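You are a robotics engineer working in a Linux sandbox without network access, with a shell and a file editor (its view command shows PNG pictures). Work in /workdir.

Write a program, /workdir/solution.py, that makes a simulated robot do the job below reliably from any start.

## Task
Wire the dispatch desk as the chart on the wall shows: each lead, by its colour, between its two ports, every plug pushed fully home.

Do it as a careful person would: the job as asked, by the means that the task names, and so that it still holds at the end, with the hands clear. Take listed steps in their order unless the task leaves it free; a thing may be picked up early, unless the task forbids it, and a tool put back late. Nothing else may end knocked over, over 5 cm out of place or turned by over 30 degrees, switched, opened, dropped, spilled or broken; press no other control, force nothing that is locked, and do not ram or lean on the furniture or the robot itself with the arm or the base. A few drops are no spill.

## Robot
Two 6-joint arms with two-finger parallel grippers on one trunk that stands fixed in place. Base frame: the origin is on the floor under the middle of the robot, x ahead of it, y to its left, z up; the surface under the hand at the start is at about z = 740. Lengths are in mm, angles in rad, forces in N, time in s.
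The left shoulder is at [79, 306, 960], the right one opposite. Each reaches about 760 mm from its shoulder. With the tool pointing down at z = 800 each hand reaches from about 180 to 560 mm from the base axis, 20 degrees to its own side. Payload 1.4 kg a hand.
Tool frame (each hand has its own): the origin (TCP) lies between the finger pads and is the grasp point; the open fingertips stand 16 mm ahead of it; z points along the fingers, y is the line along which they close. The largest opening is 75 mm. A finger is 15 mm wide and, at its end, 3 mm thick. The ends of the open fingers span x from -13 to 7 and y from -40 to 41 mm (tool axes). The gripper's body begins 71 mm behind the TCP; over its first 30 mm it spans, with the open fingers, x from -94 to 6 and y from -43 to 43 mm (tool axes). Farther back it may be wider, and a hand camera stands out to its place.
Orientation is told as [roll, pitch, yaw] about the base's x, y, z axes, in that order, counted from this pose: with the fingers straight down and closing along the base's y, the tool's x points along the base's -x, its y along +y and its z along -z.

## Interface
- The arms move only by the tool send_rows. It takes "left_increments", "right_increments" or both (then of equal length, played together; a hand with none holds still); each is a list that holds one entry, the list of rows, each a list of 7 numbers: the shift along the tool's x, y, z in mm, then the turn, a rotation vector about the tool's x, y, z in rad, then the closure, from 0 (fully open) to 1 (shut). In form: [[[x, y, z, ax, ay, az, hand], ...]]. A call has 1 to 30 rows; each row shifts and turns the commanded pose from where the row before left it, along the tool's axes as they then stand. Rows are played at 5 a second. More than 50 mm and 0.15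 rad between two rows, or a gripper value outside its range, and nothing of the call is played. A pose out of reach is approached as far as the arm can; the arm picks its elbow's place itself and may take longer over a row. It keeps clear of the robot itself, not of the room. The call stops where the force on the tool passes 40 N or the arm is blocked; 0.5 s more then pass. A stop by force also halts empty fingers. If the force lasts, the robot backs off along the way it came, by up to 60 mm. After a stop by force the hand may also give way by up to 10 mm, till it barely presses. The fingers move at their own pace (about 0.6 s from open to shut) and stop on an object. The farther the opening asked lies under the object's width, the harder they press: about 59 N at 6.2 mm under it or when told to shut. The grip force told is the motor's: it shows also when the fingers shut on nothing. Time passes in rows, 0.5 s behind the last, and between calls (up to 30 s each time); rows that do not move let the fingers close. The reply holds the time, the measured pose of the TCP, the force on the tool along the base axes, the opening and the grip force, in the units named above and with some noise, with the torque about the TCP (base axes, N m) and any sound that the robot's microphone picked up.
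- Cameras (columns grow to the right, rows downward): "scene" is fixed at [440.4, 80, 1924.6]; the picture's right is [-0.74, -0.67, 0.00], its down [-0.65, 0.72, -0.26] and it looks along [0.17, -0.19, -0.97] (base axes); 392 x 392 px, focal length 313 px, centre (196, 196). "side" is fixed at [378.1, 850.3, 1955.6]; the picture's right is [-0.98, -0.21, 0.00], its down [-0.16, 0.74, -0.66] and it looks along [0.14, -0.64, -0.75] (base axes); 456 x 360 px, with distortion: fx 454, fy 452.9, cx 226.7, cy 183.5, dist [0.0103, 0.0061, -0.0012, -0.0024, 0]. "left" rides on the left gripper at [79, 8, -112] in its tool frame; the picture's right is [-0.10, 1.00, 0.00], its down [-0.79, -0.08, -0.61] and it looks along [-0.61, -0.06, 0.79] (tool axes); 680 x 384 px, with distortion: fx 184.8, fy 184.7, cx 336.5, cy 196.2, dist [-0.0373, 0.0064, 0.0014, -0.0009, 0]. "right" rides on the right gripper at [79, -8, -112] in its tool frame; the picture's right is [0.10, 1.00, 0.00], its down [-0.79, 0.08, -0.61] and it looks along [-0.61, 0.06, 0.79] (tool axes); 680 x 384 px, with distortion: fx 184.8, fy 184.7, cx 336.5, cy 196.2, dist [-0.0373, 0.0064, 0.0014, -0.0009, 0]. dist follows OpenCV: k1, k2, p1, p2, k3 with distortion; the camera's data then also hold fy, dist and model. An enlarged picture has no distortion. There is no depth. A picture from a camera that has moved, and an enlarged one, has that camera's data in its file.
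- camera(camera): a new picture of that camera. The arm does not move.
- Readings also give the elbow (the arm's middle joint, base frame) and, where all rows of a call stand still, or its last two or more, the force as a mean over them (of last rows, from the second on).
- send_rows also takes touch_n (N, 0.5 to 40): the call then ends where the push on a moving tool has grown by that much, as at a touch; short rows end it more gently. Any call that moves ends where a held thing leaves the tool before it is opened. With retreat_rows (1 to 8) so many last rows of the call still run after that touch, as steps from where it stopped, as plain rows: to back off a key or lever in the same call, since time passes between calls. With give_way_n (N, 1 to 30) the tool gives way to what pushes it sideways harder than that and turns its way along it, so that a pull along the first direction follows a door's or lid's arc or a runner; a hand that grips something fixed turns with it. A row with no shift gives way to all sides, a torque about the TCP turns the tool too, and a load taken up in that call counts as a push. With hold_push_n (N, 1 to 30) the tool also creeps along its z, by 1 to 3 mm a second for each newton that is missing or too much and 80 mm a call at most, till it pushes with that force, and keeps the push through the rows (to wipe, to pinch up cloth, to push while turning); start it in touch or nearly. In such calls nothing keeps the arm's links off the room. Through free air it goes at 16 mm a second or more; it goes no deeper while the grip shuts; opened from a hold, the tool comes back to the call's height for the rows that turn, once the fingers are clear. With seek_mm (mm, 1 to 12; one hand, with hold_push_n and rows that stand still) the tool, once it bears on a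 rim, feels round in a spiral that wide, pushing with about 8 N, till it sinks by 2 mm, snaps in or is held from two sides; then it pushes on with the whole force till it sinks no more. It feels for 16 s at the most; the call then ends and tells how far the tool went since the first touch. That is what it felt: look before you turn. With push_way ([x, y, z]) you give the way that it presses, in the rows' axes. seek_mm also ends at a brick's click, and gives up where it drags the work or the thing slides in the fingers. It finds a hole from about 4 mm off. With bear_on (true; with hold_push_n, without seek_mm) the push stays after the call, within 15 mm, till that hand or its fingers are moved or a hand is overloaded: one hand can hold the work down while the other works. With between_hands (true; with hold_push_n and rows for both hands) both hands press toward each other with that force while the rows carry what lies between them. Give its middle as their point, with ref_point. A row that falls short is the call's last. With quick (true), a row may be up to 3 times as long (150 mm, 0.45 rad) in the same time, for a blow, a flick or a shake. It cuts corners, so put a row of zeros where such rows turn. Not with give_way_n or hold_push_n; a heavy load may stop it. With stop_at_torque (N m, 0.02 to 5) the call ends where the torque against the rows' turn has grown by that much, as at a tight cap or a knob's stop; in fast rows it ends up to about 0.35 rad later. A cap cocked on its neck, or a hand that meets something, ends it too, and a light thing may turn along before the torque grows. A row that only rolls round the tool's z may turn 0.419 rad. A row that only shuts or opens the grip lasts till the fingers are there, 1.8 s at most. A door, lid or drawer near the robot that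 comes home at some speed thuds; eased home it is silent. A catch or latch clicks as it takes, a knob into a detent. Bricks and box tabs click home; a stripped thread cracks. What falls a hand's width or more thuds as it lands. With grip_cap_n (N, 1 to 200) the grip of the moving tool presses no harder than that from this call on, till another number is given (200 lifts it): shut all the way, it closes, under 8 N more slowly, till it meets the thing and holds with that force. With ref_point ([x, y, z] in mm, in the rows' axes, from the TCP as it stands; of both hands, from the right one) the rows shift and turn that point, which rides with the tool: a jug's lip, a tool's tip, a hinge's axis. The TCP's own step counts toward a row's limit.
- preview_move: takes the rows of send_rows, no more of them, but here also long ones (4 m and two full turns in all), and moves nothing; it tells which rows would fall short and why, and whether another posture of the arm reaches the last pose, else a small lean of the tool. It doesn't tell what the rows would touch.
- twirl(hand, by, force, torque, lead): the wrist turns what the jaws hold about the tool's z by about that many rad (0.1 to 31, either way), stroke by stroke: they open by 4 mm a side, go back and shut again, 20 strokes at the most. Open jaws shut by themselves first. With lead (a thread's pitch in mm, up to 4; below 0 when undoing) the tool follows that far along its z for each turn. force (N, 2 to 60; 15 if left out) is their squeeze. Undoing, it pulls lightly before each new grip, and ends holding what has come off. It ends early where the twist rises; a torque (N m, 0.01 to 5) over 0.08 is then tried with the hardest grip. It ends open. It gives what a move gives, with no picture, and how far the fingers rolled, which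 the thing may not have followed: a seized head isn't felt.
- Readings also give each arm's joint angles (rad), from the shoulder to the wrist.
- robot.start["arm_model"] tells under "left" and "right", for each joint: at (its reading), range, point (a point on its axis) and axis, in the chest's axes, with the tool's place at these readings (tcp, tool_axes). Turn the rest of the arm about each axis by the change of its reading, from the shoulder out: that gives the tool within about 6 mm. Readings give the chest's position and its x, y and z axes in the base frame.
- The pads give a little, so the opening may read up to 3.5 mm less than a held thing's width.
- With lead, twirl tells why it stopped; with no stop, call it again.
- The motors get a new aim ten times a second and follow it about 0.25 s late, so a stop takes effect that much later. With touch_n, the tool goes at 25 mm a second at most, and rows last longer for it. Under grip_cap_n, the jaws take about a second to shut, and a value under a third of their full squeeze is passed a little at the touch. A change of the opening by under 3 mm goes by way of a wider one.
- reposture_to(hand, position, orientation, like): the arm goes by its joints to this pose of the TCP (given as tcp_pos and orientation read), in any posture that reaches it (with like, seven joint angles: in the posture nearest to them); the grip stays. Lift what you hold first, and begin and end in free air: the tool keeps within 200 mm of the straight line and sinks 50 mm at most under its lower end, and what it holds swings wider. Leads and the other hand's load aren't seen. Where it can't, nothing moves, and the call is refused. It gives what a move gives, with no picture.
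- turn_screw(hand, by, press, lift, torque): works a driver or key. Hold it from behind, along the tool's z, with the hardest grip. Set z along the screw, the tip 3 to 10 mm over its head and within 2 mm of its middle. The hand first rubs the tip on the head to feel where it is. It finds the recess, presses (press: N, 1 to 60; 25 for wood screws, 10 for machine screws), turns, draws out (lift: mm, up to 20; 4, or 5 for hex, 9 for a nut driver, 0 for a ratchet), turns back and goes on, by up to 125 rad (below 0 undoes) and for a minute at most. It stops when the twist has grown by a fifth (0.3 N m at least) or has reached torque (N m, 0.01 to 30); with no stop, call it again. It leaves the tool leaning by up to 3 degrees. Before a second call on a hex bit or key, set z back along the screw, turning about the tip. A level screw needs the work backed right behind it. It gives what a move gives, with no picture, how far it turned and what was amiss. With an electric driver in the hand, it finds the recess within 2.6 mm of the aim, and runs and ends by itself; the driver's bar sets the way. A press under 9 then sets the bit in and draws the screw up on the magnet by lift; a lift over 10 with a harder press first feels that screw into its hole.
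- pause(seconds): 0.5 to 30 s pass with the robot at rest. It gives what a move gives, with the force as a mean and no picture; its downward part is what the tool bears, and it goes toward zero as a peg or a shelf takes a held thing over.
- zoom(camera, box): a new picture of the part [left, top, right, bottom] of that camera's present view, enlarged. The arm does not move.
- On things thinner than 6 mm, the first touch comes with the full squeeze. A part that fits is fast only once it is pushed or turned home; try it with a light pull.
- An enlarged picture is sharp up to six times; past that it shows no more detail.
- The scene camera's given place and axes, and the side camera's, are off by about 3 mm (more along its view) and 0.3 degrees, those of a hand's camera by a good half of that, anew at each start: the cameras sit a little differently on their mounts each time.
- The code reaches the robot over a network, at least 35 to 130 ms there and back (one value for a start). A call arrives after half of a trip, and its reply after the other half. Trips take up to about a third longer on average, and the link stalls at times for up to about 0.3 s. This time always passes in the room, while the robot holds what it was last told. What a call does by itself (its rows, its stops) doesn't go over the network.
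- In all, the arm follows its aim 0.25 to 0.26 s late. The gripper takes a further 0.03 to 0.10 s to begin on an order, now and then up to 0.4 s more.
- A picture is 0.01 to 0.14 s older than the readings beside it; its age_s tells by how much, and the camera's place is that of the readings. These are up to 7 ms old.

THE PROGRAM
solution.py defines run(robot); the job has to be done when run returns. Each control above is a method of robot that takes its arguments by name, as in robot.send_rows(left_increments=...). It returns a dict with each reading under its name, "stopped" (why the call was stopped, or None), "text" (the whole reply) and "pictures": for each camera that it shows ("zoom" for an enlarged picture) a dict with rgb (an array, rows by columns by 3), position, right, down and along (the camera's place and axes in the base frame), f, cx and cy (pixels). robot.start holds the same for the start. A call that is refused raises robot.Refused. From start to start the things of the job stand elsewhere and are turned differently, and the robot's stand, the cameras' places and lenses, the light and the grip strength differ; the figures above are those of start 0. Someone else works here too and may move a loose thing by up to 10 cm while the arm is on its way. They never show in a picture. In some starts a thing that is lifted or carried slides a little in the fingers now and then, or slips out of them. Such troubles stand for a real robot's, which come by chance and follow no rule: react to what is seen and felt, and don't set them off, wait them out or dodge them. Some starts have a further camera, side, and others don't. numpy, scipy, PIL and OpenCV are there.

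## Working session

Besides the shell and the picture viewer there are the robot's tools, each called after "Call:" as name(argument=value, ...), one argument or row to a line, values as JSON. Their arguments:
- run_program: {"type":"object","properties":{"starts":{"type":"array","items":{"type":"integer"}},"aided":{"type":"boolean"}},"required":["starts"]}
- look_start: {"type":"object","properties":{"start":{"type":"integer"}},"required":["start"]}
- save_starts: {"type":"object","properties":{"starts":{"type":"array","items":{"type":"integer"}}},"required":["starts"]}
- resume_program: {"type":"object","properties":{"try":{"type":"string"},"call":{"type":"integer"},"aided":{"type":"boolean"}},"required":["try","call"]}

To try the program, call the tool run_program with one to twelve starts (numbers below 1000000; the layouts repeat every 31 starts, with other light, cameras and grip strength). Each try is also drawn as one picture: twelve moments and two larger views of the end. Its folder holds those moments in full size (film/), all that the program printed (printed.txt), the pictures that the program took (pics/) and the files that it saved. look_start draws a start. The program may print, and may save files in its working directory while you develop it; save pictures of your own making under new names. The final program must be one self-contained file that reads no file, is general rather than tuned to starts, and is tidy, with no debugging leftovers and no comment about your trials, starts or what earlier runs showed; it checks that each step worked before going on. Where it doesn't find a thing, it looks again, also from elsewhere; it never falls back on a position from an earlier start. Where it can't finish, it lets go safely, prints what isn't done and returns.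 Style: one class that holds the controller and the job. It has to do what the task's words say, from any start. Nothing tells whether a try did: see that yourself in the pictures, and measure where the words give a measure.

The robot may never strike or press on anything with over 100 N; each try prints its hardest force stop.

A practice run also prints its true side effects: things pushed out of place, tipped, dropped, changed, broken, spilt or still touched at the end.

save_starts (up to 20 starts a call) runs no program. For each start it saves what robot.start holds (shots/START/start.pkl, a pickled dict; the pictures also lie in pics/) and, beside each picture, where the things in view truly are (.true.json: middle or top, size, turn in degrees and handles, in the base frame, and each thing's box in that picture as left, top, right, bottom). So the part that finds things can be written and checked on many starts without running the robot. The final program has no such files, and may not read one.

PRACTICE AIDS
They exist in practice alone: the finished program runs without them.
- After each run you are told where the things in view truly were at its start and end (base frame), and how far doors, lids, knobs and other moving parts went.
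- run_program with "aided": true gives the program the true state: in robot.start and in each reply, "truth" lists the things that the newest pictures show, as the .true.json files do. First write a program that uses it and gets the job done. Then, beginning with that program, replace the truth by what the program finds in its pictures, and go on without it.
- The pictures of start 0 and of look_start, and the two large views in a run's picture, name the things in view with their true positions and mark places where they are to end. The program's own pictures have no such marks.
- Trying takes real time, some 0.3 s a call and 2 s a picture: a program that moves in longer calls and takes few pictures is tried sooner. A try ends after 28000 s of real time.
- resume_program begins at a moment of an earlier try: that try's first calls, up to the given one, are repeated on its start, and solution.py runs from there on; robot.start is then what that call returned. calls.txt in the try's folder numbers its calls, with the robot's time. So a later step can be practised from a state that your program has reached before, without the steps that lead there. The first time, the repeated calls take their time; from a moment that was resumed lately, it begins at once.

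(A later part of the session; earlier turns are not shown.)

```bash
import pickle, time, traceback
np.set_printoptions(precision=2,suppress=True,linewidth=200)
def extra(st): return [l for l in st['text'].split('\n') if not l.startswith(('left_','right_','t:','chest','left joints','right joints','stops so far'))]
def show(T): return np.r_[T[:3,3],np.degrees(turn_vector(T[:3,:3]))]
class Proxy:
    def __init__(s,r): s.r=r; s.start=r.start; s.Refused=r.Refused; s.n=0; s.truth=None
    def __getattr__(s,k):
        def call(**kw):
            s.n+=1; out=getattr(s.r,k)(**kw); s.truth=out.get('truth',s.truth); return out
        return call
class Traced(DeskWiring):
    def __init__(s,robot):
        super().__init__(Proxy(robot)); s.f=open('trace.txt','w'); s.log=[]; s.moves=[]; s.stack=[]
    def say(s,*a): print(f"[{s.robot.n} {s.readings['t']:.0f}]"+' '*len(s.stack),*a,file=s.f,flush=True)
    def true_plug(s,h,colour=None):
        colour=colour or h.plug.colour
        T=[t for t in s.robot.truth or [] if t['name']==colour+' plug']
        if not T: return ''
        t=min(T,key=lambda t:np.linalg.norm(t['centre']-s.tool(h)[:3,3]))
        return f"TRUE {t['centre']} yaw {wrap(t['yaw']+90)} tilt {t['tilt']} "+' '.join(f"{d['name'].split()[-1]} {d['centre'][:2]} {wrap(d['yaw']+90)}" for d in s.robot.truth if d['name'].split()[-1] in ('printer','scale','computer') and 'yaw' in d)
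    def enlarged(s,name,pixel,factor):
        p=super().enlarged(name,pixel,factor); h={h.name:h for h in s.hands}.get(name)
        s.log.append(dict(n=s.robot.n,name=name,stack=list(s.stack),picture={k:v for k,v in p.items() if k!='rgb'},png=cv2.imencode('.png',p['rgb'])[1].tobytes(),truth=s.robot.truth,state=s.state.copy(),
            camera=s.camera(h) if h else None,tool=s.tool(h) if h else None,plug=dict(vars(h.plug)) if h and h.plug else None,readings={k:v for k,v in s.readings.items() if k not in('pictures','truth','arm_model')},desk=s.desk_colours.get(name),
            port=dict(vars(s.port)) if getattr(s,'port',None) else None,guess=getattr(s,'guess',None),filled=[p.filled for p in s.ports],shift=s.scene_shift.copy()))
        return p
    def play(s,h,postures):
        ok=super().play(h,postures); e=extra(s.readings)
        s.moves.append((s.robot.n,h.name,list(s.stack),joint_angles(h.arm,h.aim),s.read_angles(h),s.readings[h.name+'_wrist_force'],len(postures)))
        if e: s.say('!',e)
        return ok
def hook(name,before=None,after=None):
    if not hasattr(DeskWiring,name): return
    def f(s,*a,**k):
        if before: s.say(name,*before(s,*a))
        s.stack.append(name); t=time.process_time()
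        try: r=getattr(DeskWiring,name)(s,*a,**k)
        except Setback as e:
            if not getattr(e,'said',0): s.say('SETBACK',e); e.said=1
            raise
        finally: s.stack.pop()
        if after: s.say(name,'->',*after(s,r,*a),f'cpu {time.process_time()-t:.1f}' if time.process_time()-t>1 else '')
        return r
    setattr(Traced,name,f)
def _h(s,p,g):
    s.port=p; s.guess=g.plug; return (p.colour,p.device,p.label,g.way,round(g.cost),middle_of(g.plug).round(),round(heading(g.plug)))
brief=lambda r:' '.join(f"{c}/{k}:"+','.join(f"({middle_of(f.pose)[0]:.0f} {middle_of(f.pose)[1]:.0f} {heading(f.pose):.0f} m{f.merit:.2f})" for f in v) for (c,k),v in r.items())
force=lambda s,h:s.readings[h.name+'_wrist_force']
heldtip=lambda s,h: show(leaning((0,0,0),0,LEAN)@s.held(h)@pose(None,(0,0,0)))
hook('handle',_h)
hook('discover',None,lambda s,r,*a:(r,))
hook('find_devices',None,lambda s,r:[(n,s.state[p].round(1)) for n,p in s.devices.items()]+[np.degrees(s.state[h.errors[:6]]) for h in s.hands])
hook('survey',None,lambda s,r:(brief(r),s.scene_shift))
hook('search_by_hand',None,lambda s,r:(brief(r),))
hook('look_at_lying',None,lambda s,r,h,c,*a:(r.kind,round(r.merit,2),show(r.pose@pose(None,((PLUGS[r.kind].tip[0]-38)/2,0,0))),s.true_plug(h,c)))
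hook('grip',None,lambda s,r,h,o:(round(o,1),r,'z',round(apply(s.tool(h),FINGERTIP)[:,2].min()-DESK,1),force(s,h)))
hook('measure_hold',lambda s,h,*a:(heldtip(s,h),),lambda s,r,h,*a:(round(r,2),heldtip(s,h)))
hook('look_at_port',None,lambda s,r,h,p,*a:(s.tip(h,p) if h.plug else '',s.state[s.devices[p.device]],s.true_plug(h,p.colour)))
hook('aim',None,lambda s,r,h,p,o:(o,s.tip(h,p),force(s,h)))
hook('press',None,lambda s,r,h,p,tip,F,*a:(f'F {F:.1f}',s.tip(h,p),show(inverse(s.port_pose(p))@s.tool(h)@s.held(h))[3:],force(s,h),s.true_plug(h)))
hook('push_home',None,lambda s,r,*a:(r,))
hook('resting_place',None,lambda s,r,*a:(None,) if r is None else (middle_of(r).round(),round(heading(r))))
for n in ('take','bring','back_out','lay_down','let_go','travel','steer'): hook(n)
def run(robot):
    J=Traced(robot)
    try: J.run()
    except Exception: J.say(traceback.format_exc()); print(traceback.format_exc()[-600:])
    finally: pickle.dump((J.log,J.moves,{k:v for k,v in robot.start.items()}),open('log.pkl','wb'))
EOF
cat > build.sh <<'EOF'
#!/bin/bash
cd /workdir
if [ "$1" = dev ]; then cat src/*.py dev/trace.py $2 > solution.py; else cat src/*.py > solution.py; printf '\n\ndef run(robot):\n    DeskWiring(robot).run()\n' >> solution.py; fi
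python -m py_compile solution.py
EOF
chmod +x build.sh; ./build.sh dev
cat > tools/fake.py <<'EOF'
# dry run of planning on saved survey pictures
from lib import *
exec(open('/workdir/dev/trace.py').read())
s=int(sys.argv[1]); st,out=pickle.load(open(f'runs/008_start{s}/log.pkl','rb'))
class R:
    start=st; Refused=Exception; k=0
    def zoom(s,camera,box):
        c=(np.array(box[:2])+box[2:])/2; sc=st['pictures']['scene']
        ray=np.r_[(c-196)/sc['f'],1]
        return {'pictures':{'zoom':min((o[2] for o in out[:3]),key=lambda p:np.abs(project(p,ray*1000)-196).max())}}
os.chdir('/tmp'); J=Traced(R()); J.f=sys.stdout
for h,o in zip(J.hands,out[3:5]):
    J.readings=o[1]; J.track(h,o[2]); J.discover(h,o[2],[n for n in DEVICES if n not in J.known]); h.parked=True
pl=J.survey(); t=time.time()
for port,plug in J.assign(pl):
    g=J.best_grasp(port,plug); print(port.colour,port.device,middle_of(plug.pose).round(),g and (g.way,round(g.cost)))
    if g and g.cost>100:
        h=g.hand; T=g.plug@grasp_on(port.kind,g.way[2],g.way[1],g.way[3]); F=arm_chain(h.arm,J.angles_for(h,T))[0]
        J.readings=dict(J.readings); J.readings[h.name+'_tcp_pos']=F[:3,3]; J.readings[h.name+'_orientation']=Rotation.from_matrix(F[:3,:3]@TOOL_DOWN.T).as_euler('xyz')
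        h.plug=Record(in_camera=inverse(J.camera(h))@g.plug); J.resting_place(h,port); h.plug=None
t=time.time(); p,g=J.next_step(pl); print(p.colour,p.device,time.time()-t)
EOF
python tools/fake.py 6
```

```text
[0 9] discover -> ['printer', 'power'] cpu 8.0
[0 14] discover -> ['computer', 'scale'] cpu 6.2
[3 14] survey -> green/usb_c:(430 -459 -86 m0.85),(430 -459 -86 m0.85),(408 39 93 m0.98) green/usb_a:(430 -463 -87 m0.98),(430 -463 -87 m0.98),(408 39 93 m0.65) red/barrel:(358 96 94 m0.97) black/barrel:(368 -364 -90 m0.93),(493 -422 174 m0.67),(493 -422 174 m0.67),(339 6 104 m0.90),(339 6 104 m0.89) yellow/net:(326 -307 -91 m0.71),(327 -13 92 m0.86) white/usb_a: white/usb_c: [0. 0. 0.] cpu 4.6
green printer [408.  39. 744.] (('right', 40.0, 0, 18.0), 62)
green computer [ 430. -463.  741.] (('right', 0, 0, 14), 109)
[3 14] resting_place -> [ 288. -263.  745.] -60 cpu 2.5
red power [358.  96. 743.] (('right', 40.0, 0, 18.0), 0)
black power [339.   6. 745.] (('right', 20, 0, 7), 210)
[3 14] resting_place -> [324.  61. 746.] 100 cpu 1.4
black computer [ 368. -364.  743.] (('right', 40.0, 0, 18.0), 12)
yellow power [327. -13. 744.] (('right', 40.0, 0, 23), 45)
yellow computer [ 326. -307.  746.] (('right', 40.0, 0, 18.0), 10)
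red power 0.4147355556488037
```

```bash
cd /workdir && ls && cat build.sh && wc -l src/*.py dev/*.py tools/*.py
```

```text
__pycache__
build.sh
dev
pics
runs
shots
solution.py
src
start0
tools
view
#!/bin/bash
cd /workdir
if [ "$1" = dev ]; then cat src/*.py dev/trace.py $2 > solution.py; else cat src/*.py > solution.py; printf '\n\ndef run(robot):\n    DeskWiring(robot).run()\n' >> solution.py; fi
python -m py_compile solution.py
   129 src/a_geom.py
   205 src/b_faces.py
   114 src/c_arm.py
   241 src/d_plugs.py
   312 src/m_core.py
   434 src/n_job.py
    44 dev/exp1.py
    20 dev/exp2.py
    34 dev/exp3.py
    15 dev/exp4.py
    60 dev/exp_common.py
    71 dev/lib0.py
    70 dev/trace.py
    30 tools/common.py
    21 tools/fake.py
     8 tools/lib.py
    15 tools/mont.py
     6 tools/show.py
     9 tools/summ.py
    11 tools/t1.py
    24 tools/t10.py
    20 tools/t11.py
     4 tools/t12.py
    16 tools/t13.py
    14 tools/t14.py
    23 tools/t15.py
    17 tools/t16.py
    15 tools/t17.py
    13 tools/t18.py
     9 tools/t2.py
    65 tools/t3.py
    26 tools/t4.py
    19 tools/t5.py
    22 tools/t6.py
    23 tools/t7.py
    40 tools/t8.py
    15 tools/t9.py
  2214 total
```

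```bash
cd /workdir && cat src/a_geom.py src/b_faces.py src/c_arm.py
```

```text
"""Wires the dispatch desk: finds each plug, carries it to its port and pushes it home."""

from functools import lru_cache
from itertools import product
from types import SimpleNamespace as Record

import cv2
import numpy as np
from scipy import ndimage
from scipy.spatial.transform import Rotation

DESK = 740.0
HANDS = ("left", "right")
UP = np.array([0.0, 0.0, 1.0])
TOOL_DOWN = np.diag([-1.0, 1.0, -1.0])


# ------------------------------------------------------------------------------ poses and cameras

def pose(rotation=None, place=(0, 0, 0)):
    """A rigid pose as a 4 x 4 matrix."""
    result = np.eye(4)
    if rotation is not None:
        result[:3, :3] = rotation
    result[:3, 3] = place
    return result


def inverse(frame):
    return pose(frame[:3, :3].T, -frame[:3, :3].T @ frame[:3, 3])


def apply(frame, points):
    return np.asarray(points, float) @ frame[:3, :3].T + frame[:3, 3]


def turn(vector):
    return cv2.Rodrigues(np.asarray(vector, float))[0]


def turn_vector(rotation):
    return Rotation.from_matrix(rotation).as_rotvec()


def about(axis, degrees):
    return turn(np.eye(3)["xyz".index(axis)] * np.radians(degrees))


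def wrap(degrees):
    return (degrees + 180.0) % 360.0 - 180.0


def heading(frame):
    """The direction of a frame's x axis seen from above, in degrees."""
    return np.degrees(np.arctan2(frame[1, 0], frame[0, 0]))


def flat(x, y, yaw, z=DESK):
    return pose(about("z", yaw), (x, y, z))


def shifted(frame, shift):
    return pose(frame[:3, :3], frame[:3, 3] + shift)


def nudged(frame, twist):
    """The frame shifted and turned about its own origin, both along the outer axes."""
    return pose(turn(twist[3:]) @ frame[:3, :3], frame[:3, 3] + twist[:3])


def twist_between(start, goal):
    return np.r_[goal[:3, 3] - start[:3, 3], turn_vector(goal[:3, :3] @ start[:3, :3].T)]


def spread(millimetres, degrees):
    """Standard deviations of a twist."""
    return np.r_[np.ones(3) * millimetres, np.ones(3) * np.radians(degrees)]


def camera_pose(picture):
    axes = np.column_stack([picture["right"], picture["down"], picture["along"]])
    return pose(Rotation.from_matrix(axes).as_matrix(), picture["position"])


def project(picture, points):
    """Pixel coordinates (array indices) of points given in the camera's frame."""
    depth = np.maximum(points[..., 2], 1.0)
    x, y = points[..., 0] / depth, points[..., 1] / depth
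    if "dist" in picture:
        k1, k2, p1, p2, k3 = picture["dist"]
        r2 = np.minimum(x * x + y * y, 9.0)
        gain = 1 + r2 * (k1 + r2 * (k2 + r2 * k3))
        x, y = (x * gain + 2 * p1 * x * y + p2 * (r2 + 2 * x * x),
                y * gain + p1 * (r2 + 2 * y * y) + 2 * p2 * x * y)
    return np.stack([picture["cx"] - 0.5 + picture["f"] * x,
                     picture["cy"] - 0.5 + picture.get("fy", picture["f"]) * y], -1)


def in_picture(picture, pixels, margin=1.0):
    rows, columns = picture["rgb"].shape[:2]
    return ((pixels >= margin) & (pixels <= np.array([columns, rows]) - 1 - margin)).all(-1)


def sample(image, pixels, interpolation=cv2.INTER_LINEAR):
    """The image's values at a two-dimensional array of pixel coordinates."""
    pixels = np.clip(pixels, -9, 9999).astype(np.float32)
    return cv2.remap(image, pixels[..., 0], pixels[..., 1], interpolation,
                     borderMode=cv2.BORDER_REPLICATE)


def blur(image, sigma):
    return cv2.GaussianBlur(image, (0, 0), sigma)


def solve(residual, start, steps, rounds=6, robust=0):
    """Gauss-Newton; the first `robust` residuals count less where they are large.

    Returns the solution and its information matrix.
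    """
    x = np.array(start, float)
    for _ in range(rounds):
        error = residual(x)
        slopes = np.column_stack([(residual(x + step) - error) / step.sum()
                                  for step in np.diag(steps)])
        weight = np.ones(len(error))
        weight[:robust] = 1 / (1 + (error[:robust] / 2) ** 2)
        information = slopes.T @ (weight[:, None] * slopes)
        x -= np.linalg.solve(information, slopes.T @ (weight * error))
    return x, information


# ----------------------------------------------------------------------------- the devices' fronts
# A device's frame lies on the desk under the middle of its front, with x pointing into the device.
# A port is (label, distance to the right of the middle, kind of plug). Greys are those of the
# front, its lettering and its vents.

DEVICES = {
    "printer": Record(size=(180, 125, 136), level=40.0, vents=14, vent_from=-47.0,
                      greys=(222, 35, 150), ports=(("USB", -31.0, "usb_c"), ("24 V", 29.0, "barrel"))),
    "power": Record(size=(110, 140, 78), level=40.0, vents=16, vent_from=-52.5,
                    greys=(118, 210, 78), ports=(("24 V", -46.0, "barrel"), ("12 V", -1.0, "barrel"),
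                                                 ("NET", 44.0, "net"))),
    "computer": Record(size=(150, 180, 72), level=40.0, vents=0, vent_from=0.0,
                       greys=(50, 210, 50), ports=(("NET", -65.5, "net"), ("12 V", -22.5, "barrel"),
                                                   ("USB 1", 20.5, "usb_a"), ("USB 2", 63.5, "usb_a"))),
    "scale": Record(size=(160, 126, 79), level=40.0, vents=14, vent_from=-45.0,
                    greys=(85, 210, 55), ports=(("USB", -1.0, "usb_c"),)),
}
HOLES = {"usb_a": (13.3, 5.5), "usb_c": (9.6, 3.6), "net": (12.8, 9.0), "barrel": (6.5, 6.5)}
LABEL_WIDTHS = {"USB": 27.3, "24 V": 27.7, "12 V": 27.3, "NET": 27.2, "USB 1": 33.9, "USB 2": 33.7}
LABEL_RISE, VENT_DROP, VENT_PITCH = 17.8, 27.0, 7.0
GLYPHS = {  # the advance and the outlines of each letter, in hundredths of the type size
    " ": (27.8,),
    "U": (72.2, "66,67 53,67 53,21 47,12 41,9 30,10 24,16 22,24 22,67 9,67 9,19 12,11 18,4 33,-1 "
                "45,0 56,4 62,10 67,23"),
    "S": (66.7, "20,66 13,62 8,56 7,47 9,40 18,33 43,26 48,21 48,16 44,11 38,9 24,10 15,18 5,17 "
                "5,13 12,4 20,1 38,-1 49,2 54,5 60,12 61,22 58,29 49,36 24,43 21,46 20,51 25,57 "
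                "36,58 43,55 47,50 58,51 58,56 53,63 46,66 32,68"),
    "B": (72.2, "6,67 6,0 44,0 52,2 59,6 64,16 64,25 59,31 52,36 60,44 61,53 58,60 53,64 45,67",
          "19,30 46,29 51,24 51,17 48,12 42,10 19,10", "19,56 41,56 46,53 47,46 45,42 40,40 19,40"),
    "N": (72.2, "5,68 5,0 17,0 17,51 46,0 63,0 63,68 51,68 51,17 22,68"),
    "E": (66.7, "5,68 5,0 61,0 61,10 19,10 19,29 56,29 56,40 19,40 19,58 59,58 59,68"),
    "T": (61.1, "1,68 1,57 23,57 23,0 37,0 37,57 59,57 59,68"),
    "V": (66.7, "-1,67 24,0 38,0 62,67 48,67 31,14 14,67"),
    "1": (55.6, "23,67 7,56 7,46 23,55 23,9 6,9 6,0 52,0 52,9 37,9 37,67"),
    "2": (55.6, "14,65 6,58 4,49 16,48 20,56 29,58 34,54 36,47 31,40 7,16 3,9 3,0 50,0 50,10 "
                "19,10 23,16 47,39 50,49 47,59 41,65 34,68 21,68"),
    "4": (55.6, "31,67 2,25 2,14 32,14 32,0 45,0 45,14 54,14 54,23 45,23 45,67", "32,53 32,23 12,23"),
}
SHEET = (-110.0, 85.0, 220, 100)  # left, top, width and height of a front's drawing


def label_outlines(text):
    """For each letter of a label its outlines in mm, the label being centred on the origin."""
    letters, pen = [], 0.0
    for letter in text:
        advance, *outlines = GLYPHS[letter]
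        if outlines:
            letters.append([np.array([point.split(",") for point in outline.split()], float)
                            + (pen, -33.5) for outline in outlines])
        pen += advance
    left, right = letters[0][0][:, 0].min(), letters[-1][0][:, 0].max()
    size = LABEL_WIDTHS[text] / (right - left)
    return [[(outline - ((left + right) / 2, 0)) * size for outline in letter] for letter in letters]


def box_outline(x, z, width, height):
    return np.array([[-1, -1], [1, -1], [1, 1], [-1, 1]]) * (width / 2, height / 2) + (x, z)


@lru_cache(maxsize=None)
def front_drawing(name, density):
    """A grey drawing of a device's front, and its marks as rows (right, up, half sizes)."""
    device, fine = DEVICES[name], 12
    ground, ink, vent = device.greys
    sheet = np.full((SHEET[3] * fine, SHEET[2] * fine), ground, np.uint8)
    marks = []

    def draw(outlines, grey):
        cv2.fillPoly(sheet, [np.int32(np.round(((outline - SHEET[:2]) * (fine, -fine) - 0.5) * 16))
                             for outline in outlines], grey, shift=4)

    def mark(outline, margin):
        low, high = outline.min(0), outline.max(0)
        marks.append([*(low + high) / 2, *((high - low) / 2 + margin)])

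    angles = np.linspace(0, 2 * np.pi, 33)
    circle = np.column_stack([np.cos(angles), np.sin(angles)]) / 2
    for label, x, kind in device.ports:
        for letter in label_outlines(label):
            letter = [outline + (x, device.level + LABEL_RISE) for outline in letter]
            draw(letter, ink)
            mark(letter[0], 1.2)
        for rim, grey in ((1.3, 180), (0.0, 50)):
            size = np.add(HOLES[kind], rim)
            hole = (circle * size + (x, device.level) if kind == "barrel"
                    else box_outline(x, device.level, *size))
            draw([hole], grey)
        mark(hole, 2.2)
    for index in range(device.vents):
        slot = box_outline(device.vent_from + VENT_PITCH * index, device.level - VENT_DROP, 3.1, 10.1)
        draw([slot], vent)
        mark(slot, 2.0)
    size = (round(SHEET[2] * density), round(SHEET[3] * density))
    return cv2.resize(sheet.astype(np.float32), size, interpolation=cv2.INTER_AREA), np.array(marks)


def on_front(right, up):
    """Points of a front in the device's frame."""
    return np.stack([np.zeros_like(right), -right, up], -1)


def front_view(picture, device_in_camera, density, margins=(0, 0)):
    """The picture laid flat on a device's front, to match its drawing, and where that is valid."""
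    across, down = ((np.arange(round((size + 2 * margin) * density)) + 0.5) / density - margin
                    for size, margin in zip(SHEET[2:], margins))
    pixels = project(picture, apply(device_in_camera,
                                    on_front(*np.meshgrid(SHEET[0] + across, SHEET[1] - down))))
    grey = picture["rgb"] @ np.full(3, 1 / 3, np.float32)
    return sample(grey, pixels, cv2.INTER_CUBIC), in_picture(picture, pixels)


def pixel_size(picture, device_in_camera):
    """How many mm of a front one pixel covers, across and up."""
    pixels = project(picture, apply(device_in_camera, [[0, 0, 40], [0, 1, 40], [0, 0, 41]]))
    return 1 / np.maximum(np.linalg.norm(pixels[1:] - pixels[0], axis=1), 1e-3)


def detail(image):
    return np.tanh((blur(image, 1.0) - blur(image, 3.0)) / 8)


@lru_cache(maxsize=None)
def front_pattern(name):
    """The marked part of a front's drawing: its corner, its detail and how much each pixel counts."""
    drawing, marks = front_drawing(name, 1)
    left, bottom = np.int32(((marks[:, :2] - marks[:, 2:]).min(0) - 3 - SHEET[:2]) * (1, -1))
    right, top = np.int32(((marks[:, :2] + marks[:, 2:]).max(0) + 2 - SHEET[:2]) * (1, -1))
    weight = np.ones_like(drawing)
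    weight[int(SHEET[1] - DEVICES[name].level + VENT_DROP / 3):] = 0.15
    return left, top, detail(drawing)[top:bottom, left:right], weight[top:bottom, left:right]


def find_fronts(picture, names, planes, reach):
    """Slides fronts across and up by `reach` mm in each plane (a device's pose in the camera).

    Returns the best score and pose of each.
    """
    best = {name: (-1.0, planes[0]) for name in names}
    for plane in planes:
        seen, valid = front_view(picture, plane, 1, reach)
        seen = detail(seen) * valid
        for name in names:
            left, top, wanted, weight = front_pattern(name)
            window = seen[top:, left:][:len(wanted) + 2 * reach[1], :wanted.shape[1] + 2 * reach[0]]
            energy = cv2.matchTemplate(window ** 2, weight, cv2.TM_CCORR) + (weight * wanted ** 2).sum()
            scores = 2 * cv2.matchTemplate(window, weight * wanted, cv2.TM_CCORR) / energy
            _, score, _, (column, row) = cv2.minMaxLoc(scores)
            if score > best[name][0]:
                best[name] = (score, plane @ pose(None, (0, reach[0] - column, reach[1] - row)))
    return best


def peak_offset(before, at, after):
    return 0.5 * (before - after) / np.minimum(before - 2 * at + after, -1e-9)


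def match_marks(picture, name, device_in_camera, reach=3.0):
    """Finds a front's marks near where a pose puts them.

    Returns their places in the device's frame, their pixels and the pixels' uncertainty.
    """
    coarse = pixel_size(picture, device_in_camera)
    density = 4 if coarse.min() < 0.5 else 2
    drawing, marks = front_drawing(name, density)
    seen, valid = front_view(picture, device_in_camera, density)
    soft = np.hypot(np.minimum(coarse, 3.0) * density * 0.8, 0.8)
    drawing, seen = cv2.GaussianBlur(drawing, (0, 0), soft[0], sigmaY=soft[1]), blur(seen, 0.8)
    span = int(np.ceil(reach * density))
    found = []
    for right, up, half_width, half_height in marks:
        left, stop = np.int32((right - SHEET[0] + np.array([-1, 1]) * half_width) * density + 0.5)
        top, bottom = np.int32((SHEET[1] - up + np.array([-1, 1]) * half_height) * density + 0.5)
        if not valid[top:bottom, left:stop].all():
            continue
        patch = drawing[top:bottom, left:stop]
        window = seen[top - span:bottom + span, left - span:stop + span]
        scores = cv2.matchTemplate(window, patch, cv2.TM_CCOEFF_NORMED)
        _, score, _, (column, row) = cv2.minMaxLoc(scores)
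        contrast = window[row:row + patch.shape[0], column:column + patch.shape[1]].std() / patch.std()
        if score > 0.85 and contrast > 0.25 and 0 < column < 2 * span and 0 < row < 2 * span:
            across = column - span + peak_offset(*scores[row, column - 1:column + 2])
            down = row - span + peak_offset(*scores[row - 1:row + 2, column])
            found.append([right, up, right + across / density, up - down / density, score])
    found = np.reshape(found, (-1, 5))
    pixels = project(picture, apply(device_in_camera, on_front(found[:, 2], found[:, 3])))
    doubt = np.hypot(0.15, 0.07 / coarse.mean()) * (1 + 12 * (1 - found[:, 4]))
    return on_front(found[:, 0], found[:, 1]), pixels, doubt


def front_marks(picture, name, device_in_camera):
    """The marks of a front that lies near a guess, matched again as its fitted pose improves."""
    def residual(twist):
        seen = project(picture, apply(nudged(device_in_camera, twist), places))
        return np.r_[((seen - pixels) / doubt[:, None]).ravel(), twist / spread(6, 2)]

    for reach in (3.0, 3.0, 1.5):
        places, pixels, doubt = match_marks(picture, name, device_in_camera, reach)
        if len(places) < 2:
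            break
        twist = solve(residual, np.zeros(6), spread(0.01, 0.01), 8, 2 * len(places))[0]
        device_in_camera = nudged(device_in_camera, twist)
    return Record(places=places, pixels=pixels, doubt=doubt, pose=device_in_camera,
                  distinct=(places[:, 2] > DEVICES[name].level - VENT_DROP).sum())


# ---------------------------------------------------------------------------------------- the arm
# Joint angles here: base yaw, three pitches counted from straight up, wrist yaw, wrist roll.

STIFFNESS = np.array([80.0, 80.0, 80.0, 10.0, 10.0, 10.0]) * 1000  # N mm per rad
FRICTION = np.array([4.0, 8.0, 8.0, 7.0, 7.0, 6.0]) / 1000  # rad that a joint trails its aim
MID_POSTURE = np.array([0.0, 0.5, 1.7, 0.4, 0.0, 0.0])


def build_arm(model, chest):
    """Link lengths and joint limits from the robot's description of an arm."""
    joints = [0, 1, 3, 4, 5, 6]
    points, axes = np.array(model["point"])[joints] + chest, np.array(model["axis"])[joints]
    tool = pose(Rotation.from_matrix(np.array(model["tool_axes"]).T).as_matrix(),
                np.add(model["tcp"], chest))
    wrist = points[5] + axes[5] * ((points[4] - points[5]) @ axes[5])
    base = np.r_[points[0, :2], points[1, 2]]
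    chain = np.array([base, points[1], points[2], points[3], wrist])
    arm = Record(base=base, links=np.linalg.norm(np.diff(chain, axis=0), axis=1),
                 wrist=apply(inverse(tool), wrist))
    angles = joint_angles(arm, tool)
    signs = np.sign((arm_chain(arm, angles)[1] * axes).sum(1))
    room = np.array(model["range"])[joints] - np.array(model["at"])[joints, None]
    arm.limits = angles[:, None] + np.sort(room * signs[:, None], axis=1)
    return arm


def arm_chain(arm, angles):
    """The tool's pose, the joints' axes and a point on each axis."""
    frame, place = turn(UP * angles[0]), arm.base
    axes, points = [UP], [place]
    place = place + frame[:, 0] * arm.links[0]
    for angle, length in zip(angles[1:4], arm.links[1:]):
        axes.append(frame[:, 1])
        points.append(place)
        frame = frame @ turn((0, angle, 0))
        place = place + frame[:, 2] * length
    axes.append(frame[:, 0])
    frame = frame @ turn((angles[4], 0, 0)) @ turn((0, 0, angles[5]))
    return (pose(frame, place - frame @ arm.wrist), np.array(axes + [frame[:, 2]]),
            np.array(points + [place, place]))


def joint_angles(arm, tool):
    """Inverse kinematics with the elbow up; out of reach, the elbow comes out straight."""
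    wrist = apply(tool, arm.wrist) - arm.base
    yaw = np.arctan2(wrist[1], wrist[0])
    local = turn(-UP * yaw) @ tool[:3, :3]
    pitch = np.arctan2(local[0, 2], local[2, 2]) % (2 * np.pi)
    offset, upper, fore, short = arm.links
    out = np.hypot(*wrist[:2]) - offset - short * np.sin(pitch)
    up = wrist[2] - short * np.cos(pitch)
    elbow = np.arccos(np.clip((out ** 2 + up ** 2 - upper ** 2 - fore ** 2) / (2 * upper * fore), -1, 1))
    shoulder = np.arctan2(out, up) - np.arctan2(fore * np.sin(elbow), upper + fore * np.cos(elbow))
    return np.array([yaw, shoulder, elbow, pitch - shoulder - elbow,
                     -np.arcsin(np.clip(local[1, 2], -1, 1)), np.arctan2(local[1, 0], local[1, 1])])


def joint_torques(arm, angles, force, point=(0, 0, 0)):
    """The torques (N mm) with which a point of the tool exerts a force."""
    tool, axes, points = arm_chain(arm, angles)
    return np.cross(axes, apply(tool, point) - points) @ force


def joint_errors(arm, angles, errors, effort):
    """How far the joints stand from their readings: by offset, by gain, by weight and by effort."""
    tool, axes, points = arm_chain(arm, angles)
    masses = ((points[1:3].mean(0), 1.2, 2), (points[2:4].mean(0), 0.9, 3), (points[4], 0.5, 4),
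              (apply(tool, (-40, 0, -110)), 1.0, 6))
    load = -effort / 1000
    for place, mass, carriers in masses:
        lever = (place - points[:carriers]) * mass * 9.81e-3
        load[:carriers] += lever[:, 0] * axes[:carriers, 1] - lever[:, 1] * axes[:carriers, 0]
    return errors[:6] + errors[6:12] * (angles - MID_POSTURE) + errors[12:18] * load


def joint_room(arm, angles):
    """How far (rad) a posture is from the nearest joint limit or a stretched elbow."""
    return min((angles - arm.limits[:, 0]).min(), (arm.limits[:, 1] - angles).min(), (angles[2] - 0.3) / 2)


def leaning(place, yaw, lean):
    """A pose of the tool with the fingers pointing down and `lean` degrees ahead."""
    return pose(about("z", yaw) @ about("y", -lean) @ TOOL_DOWN, place)


def corners(*ranges):
    return np.stack(np.meshgrid(*ranges), -1).reshape(-1, 3).astype(float)


FINGERTIP = np.array([[7.0, 0.0, 16.7], [-6.0, 0.0, 16.7]])
BEAM = (np.eye(4), (-200, -425, 0), (162, 425, 868))


@lru_cache(maxsize=None)
def hand_shape(opening):
    """Points on the fingers, the gripper's body, the wrist and the camera, in the tool's frame."""
    fingers = [corners((7, -6 - 0.9 * back), np.array([-1, 1]) * (opening / 2 + 3 + 0.28 * back), 16.7 - back)
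               for back in (0, 12, 25, 45, 65, 87)]
    return np.vstack(fingers + [corners((-94, -44, 6), (-47, 0, 47), (-71, -117)),
                                corners((-80, -8), (-36, 36), (-160, -205)),
                                corners((35, 65, 88), (-20, 20), (-102, -138))])


def clearance(points, boxes):
    """The least distance from any of the points to any box, given as (frame, low, high)."""
    least = np.inf
    for frame, low, high in boxes:
        local = apply(inverse(frame), points)
        beyond = np.maximum(low - local, local - high)
        least = min(least, (np.linalg.norm(np.maximum(beyond, 0), axis=1)
                            + np.minimum(beyond.max(1), 0)).min())
    return least
```

```bash
cd /workdir && cat src/d_plugs.py
```

```text
# -------------------------------------------------------------------------------------- the plugs
# A plug's frame lies in the middle of its shoulder, with x pointing out through its metal tip.

PLUGS = {"usb_a": Record(width=17.0, height=10.0, tip=(9.0, 12.0, 4.5)),
         "usb_c": Record(width=14.0, height=10.0, tip=(6.5, 8.3, 2.6)),
         "net": Record(width=14.0, height=12.0, tip=(13.0, 11.7, 8.0)),
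         "barrel": Record(width=12.0, height=12.0, tip=(9.5, 5.5, 5.5))}
BODY, TAIL = 28.0, 38.0  # from the shoulder to the end of the body, and to the start of the cable
DESK_COLOUR = np.array([0.93, 0.855, 0.735], np.float32)  # with a white plug as 1


def ramp(values, zero, one):
    return np.clip((values - zero) / (one - zero), 0, 1)


def desk_colour(rgb):
    """The colour of the bare desk in a picture that shows much of it."""
    pixels = rgb[::3, ::3].reshape(-1, 3).astype(np.float32) + 1
    tints = np.log(pixels[:, ::2] / pixels[:, 1:2])
    likely = pixels[:, 1] > 0.6 * np.percentile(pixels[:, 1], 85)
    middle = np.log(DESK_COLOUR[::2] / DESK_COLOUR[1]) - (0.0, 0.05)
    for radius in (0.25, 0.12, 0.08, 0.06):
        near = likely & (np.linalg.norm(tints - middle, axis=1) < radius)
        if near.sum() < 50:
            return None
        middle = np.median(tints[near], axis=0)
    return np.median(pixels[near], axis=0)


def likeness(balanced, colour):
    """How much each pixel looks like a lead of this colour, from 0 to 1."""
    red, green, blue = np.moveaxis(balanced, -1, 0)
    if colour == "red":
        return ramp((red - np.maximum(green, blue)) / (red + 0.08), 0.3, 0.5)
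    if colour == "green":
        return ramp((green - np.maximum(red, blue)) / (green + 0.08), 0.08, 0.28)
    if colour == "yellow":
        return (ramp((green - blue) / (green + 0.08), 0.33, 0.53)
                * ramp(red / (green + 0.01), 0.8, 1.0) * ramp(green / (red + 0.01), 0.5, 0.65))
    if colour == "white":
        return (ramp(np.abs(red - blue + 0.01) / (red + 0.05), 0.16, 0.08) * ramp(green, 0.35, 0.55)
                * ramp(np.abs(2 * green - red - blue) / (green + 0.05), 0.3, 0.2))
    return ramp(balanced.max(-1), 0.5, 0.26)


@lru_cache(maxsize=None)
def plug_parts(kind):
    """Points whose convex hulls are a plug's body, its strain relief, its tip and its cable's start."""
    def section(x, width, height, round_):
        angles = np.linspace(0, 2 * np.pi, 40, endpoint=False)
        outline = (np.column_stack([np.cos(angles), np.sin(angles)]) * (width / 2, height / 2)
                   if round_ else box_outline(0, 0, width, height))
        return np.column_stack([np.full(len(outline), x), outline])

    plug, round_, edge = PLUGS[kind], kind == "barrel", 1.2
    body = []
    for angle in np.radians([0, 30, 60, 90]):
        along, inset = edge * (1 - np.cos(angle)), 2 * edge * (1 - np.sin(angle))
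        body += [section(x, plug.width - inset, plug.height - inset, round_)
                 for x in (-along, along - BODY)]
    if not round_:
        ball = np.array([turn(UP * yaw) @ (np.cos(pitch), 0, np.sin(pitch))
                         for yaw in np.radians(range(0, 360, 30))
                         for pitch in np.radians(range(-90, 91, 30))])
        corners = np.vstack([section(x, plug.width - 2 * edge, plug.height - 2 * edge, False)
                             for x in (-edge, edge - BODY)])
        body = [corner + edge * ball for corner in corners]
    return (np.vstack(body),
            np.vstack([section(-BODY, 7.6, 7.6, True), section(-TAIL, 5.6, 5.6, True)]),
            np.vstack([section(x, *plug.tip[1:], round_) for x in (0, plug.tip[0] - 1)]),
            np.vstack([section(-TAIL, 4.5, 4.5, True), section(-TAIL - 14, 8, 8, True)]))


def plug_outline(picture, kind, plug_in_camera, spacing=1.0):
    """Points of a plug on its outline as seen, with their outward normals in the picture."""
    parts = plug_parts(kind)
    flats = [project(picture, apply(plug_in_camera, part)).astype(np.float32) for part in parts]
    hulls = [cv2.convexHull(pixels, returnPoints=False)[:, 0] for pixels in flats]
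    scale = picture["f"] / max(plug_in_camera[2, 3], 30.0)
    places, normals = [], []
    for index in (0, 1):
        ring = np.r_[hulls[index], hulls[index][0]]
        sides = np.diff(flats[index][ring], axis=0)
        lengths = np.linalg.norm(sides, axis=1) + 1e-6
        run = np.r_[0, np.cumsum(lengths)]
        at = np.arange(0, run[-1], max(spacing * scale, run[-1] / 200))
        side = np.searchsorted(run, at, "right") - 1
        points = np.column_stack([np.interp(at, run, values) for values in parts[index][ring].T])
        free = [all(cv2.pointPolygonTest(flats[other][hulls[other]], tuple(pixel), True) < -0.2 * scale
                    for other in range(4) if other != index)
                for pixel in project(picture, apply(plug_in_camera, points))]
        places.append(points[free])
        normals.append((sides[side, ::-1] * (1, -1) / lengths[side, None])[free])
    return np.vstack(places), np.vstack(normals), scale


def prepared(picture, camera, colour, desk):
    """What the plug finders need of a picture, for one colour."""
    balanced = blur(picture["rgb"].astype(np.float32), 0.6) * (DESK_COLOUR / desk)
    return Record(picture=picture, camera=camera, balanced=balanced, like=likeness(balanced, colour),
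                  shades=np.sqrt(balanced + 0.02) * 1.5)


def grid(*ranges):
    """All shifts within (reach, step) along x, y and z."""
    return corners(*[np.arange(-int(reach / step), int(reach / step) + 1) * step for reach, step in ranges])


def search_plug(view, kind, guesses, shifts, count=1):
    """Tries each guess of a plug's pose with all shifts; returns the best as (score, pose).

    The score tells how much more the colour shows within the outline than around it.
    """
    results = []
    for guess in guesses:
        local = inverse(view.camera) @ guess
        places, normals, scale = plug_outline(view.picture, kind, local, 2.0)
        pixels = project(view.picture, apply(local, places) + (shifts @ view.camera[:3, :3])[:, None])
        scores = np.mean([sample(view.like, pixels - step * normals)
                          - sample(view.like, pixels + step * normals)
                          for step in (max(0.7 * scale, 1.2), max(1.8 * scale, 2.0))], axis=(0, 2))
        results.append((scores.max(), shifted(guess, shifts[scores.argmax()])))
    return sorted(results, key=lambda result: -result[0])[:count]


def outline_edges(view, kind, plug, reach, held):
    """Finds the edges within `reach` mm of a plug's outline, but not where fingers hide it."""
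    local = inverse(view.camera) @ plug
    places, normals, scale = plug_outline(view.picture, kind, local)
    pixels = project(view.picture, apply(local, places))
    step = max(0.5, 0.08 * scale)
    gap, span = int(round(max(1.5, 0.45 * scale) / step)), int(max(2.0, reach * scale) / step)
    across = np.arange(-span - gap, span + gap + 1) * step
    lines = [pixels[:, None] + across[:, None] * normals[:, None]
             + part * scale * (normals[:, ::-1] * (1, -1))[:, None] for part in (-0.3, 0, 0.3)]
    shades = np.mean([sample(view.shades, line) for line in lines], axis=0)
    likes = np.mean([sample(view.like, line) for line in lines], axis=0)
    slope = np.linalg.norm(ndimage.gaussian_filter1d(shades, 1.3, axis=1, order=1), axis=2)[:, gap:-gap]
    border = likes[:, :-2 * gap] * (1.25 - likes[:, 2 * gap:])
    rows, best = np.arange(len(places)), (slope * border)[:, 1:-1].argmax(1) + 1
    for _ in range(2):
        best = np.clip(best + np.argmax([slope[rows, best + k] for k in (-1, 0, 1)], axis=0) - 1,
                       1, 2 * span - 1)
    offset = best - span + np.clip(peak_offset(*[slope[rows, best + k] for k in (-1, 0, 1)]), -1, 1)
    contrast = np.linalg.norm(shades[rows, best] - shades[rows, best + 2 * gap], axis=1) + 1e-6
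    doubt = np.hypot(0.3, 0.08 * scale) * (1 + 0.05 / contrast) / np.sqrt(border[rows, best] + 1e-3)
    wanted = in_picture(view.picture, pixels, 3)
    if held:
        rays = inverse(local)[:3, 3] - places
        beside = places[:, 1] - rays[:, 1] * (places[:, 0] + BODY) / rays[:, 0]
        wanted &= ((places[:, 0] < 2.5 - BODY)
                   | (np.maximum(np.abs(places[:, 1]), np.abs(beside)) < PLUGS[kind].width / 2 - 1.5))
    good = wanted & (border[rows, best] > 0.14) & (contrast > 0.05)
    return Record(places=places[good], normals=normals[good], doubt=doubt[good], wanted=places[wanted],
                  pixels=(pixels + normals * (offset * step)[:, None])[good])


def fit_plug(view, kind, start, prior, deviations, held=False):
    """Fits a plug's pose to its edges; `deviations` bound it around `prior`, in the plug's axes.

    The fit's quality is the share of the outline that lies on edges, the front end counting more.
    """
    def placed(twist):
        return prior @ middle @ pose(turn(twist[3:]), twist[:3]) @ inverse(middle)

    def misfit(twist):
        seen = project(view.picture, apply(inverse(view.camera) @ placed(twist), edges.places))
        return ((seen - edges.pixels) * edges.normals).sum(1) / edges.doubt

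    middle = pose(None, (-BODY / 2, 0, 0))
    twist = twist_between(np.eye(4), inverse(prior @ middle) @ start @ middle)
    for reach in (2.0, 1.2, 0.7):
        edges = outline_edges(view, kind, placed(twist), reach, held)
        if len(edges.places) < 12:
            return Record(kind=kind, pose=start, quality=0.0)
        twist = solve(lambda x: np.r_[misfit(x), x / deviations], twist, spread(0.01, 0.01), 5,
                      len(edges.places))[0]
    agreed = edges.places[np.abs(misfit(twist)) < 2.5]
    front = (agreed[:, 0] > -2).sum() / max((edges.wanted[:, 0] > -2).sum(), 3)
    return Record(kind=kind, pose=placed(twist),
                  quality=0.75 * len(agreed) / len(edges.wanted) + 0.25 * front
                  - 0.004 * np.sum((twist / deviations) ** 2))


def lying(kind, x, y, yaw):
    """The pose of a plug that lies on the desk with the middle of its body at x, y."""
    return flat(x, y, yaw, DESK + PLUGS[kind].height / 2) @ pose(None, (BODY / 2, 0, 0))


def middle_of(plug):
    return apply(plug, (-BODY / 2, 0, 0))


def desk_points(low, high):
    """A millimetre grid at the height of a lying plug's middle, indexed by x and y."""
    x, y = np.meshgrid(np.arange(low[0], high[0]), np.arange(low[1], high[1]), indexing="ij")
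    return np.stack([x, y, np.full(x.shape, DESK + 5.5)], -1)


def fit_lying(view, kind, guesses, shifts):
    """The best fit of a lying plug near some guesses; its merit is 1 where all of it shows."""
    rays = np.array([[(-TAIL - run * np.cos(bend), run * np.sin(bend), -1) for run in (3, 7, 11, 15)]
                     for bend in np.linspace(-0.5, 0.5, 9)])
    best = Record(kind=kind, pose=guesses[0], merit=0.0)
    for score, guess in search_plug(view, kind, guesses, shifts, 3):
        if score > 0.3:
            fit = fit_plug(view, kind, guess, guess, spread([6, 6, 3], [2, 3, 10]))
            cable = sample(view.like, project(view.picture, apply(inverse(view.camera) @ fit.pose, rays)))
            fit.merit = (0.45 * search_plug(view, kind, [fit.pose], np.zeros((1, 3)))[0][0]
                         + 0.35 * fit.quality + 0.2 * cable.mean(1).max())
            best = max(best, fit, key=lambda each: each.merit)
    return best


def find_lying(view, kind, points, allowed):
    """The plugs of a view's colour that lie on the allowed part of a grid of desk points."""
    local = apply(inverse(view.camera), points)
    pixels = project(view.picture, local)
    thick = blur(sample(view.like, pixels) * (in_picture(view.picture, pixels) & (local[..., 2] > 40)), 3.5)
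    blobs = blur(thick, 2) - blur(thick, 12)
    peaks = np.argwhere((blobs == ndimage.maximum_filter(blobs, 17)) & (blobs > 0.2) & (thick > 0.55)
                        & allowed)
    fits = [fit_lying(view, kind, [lying(kind, *points[tuple(peak)][:2], yaw) for yaw in range(0, 360, 12)],
                      grid((10, 1.25), (10, 1.25), (0, 1)))
            for peak in sorted(peaks, key=lambda at: -blobs[tuple(at)])[:6]]
    return [fit for fit in fits if fit.merit > 0.6]


def same_plug(one, other):
    along, across = np.abs(apply(inverse(one), middle_of(other))[:2] + (BODY / 2, 0))
    return along < 24 and across < 9


def grasp_on(kind, yaw, lean, at):
    """The tool's pose on a lying plug: fingertips on the desk, gripping `at` mm behind the shoulder."""
    tool = leaning((0, 0, 0), yaw, lean)
    tips = apply(tool, FINGERTIP)
    touch = np.average(tips, axis=0, weights=np.exp(-tips[:, 2] / 5))
    return shifted(tool, (-at - touch[0], 0, -PLUGS[kind].height / 2 - tips[:, 2].min()))
```

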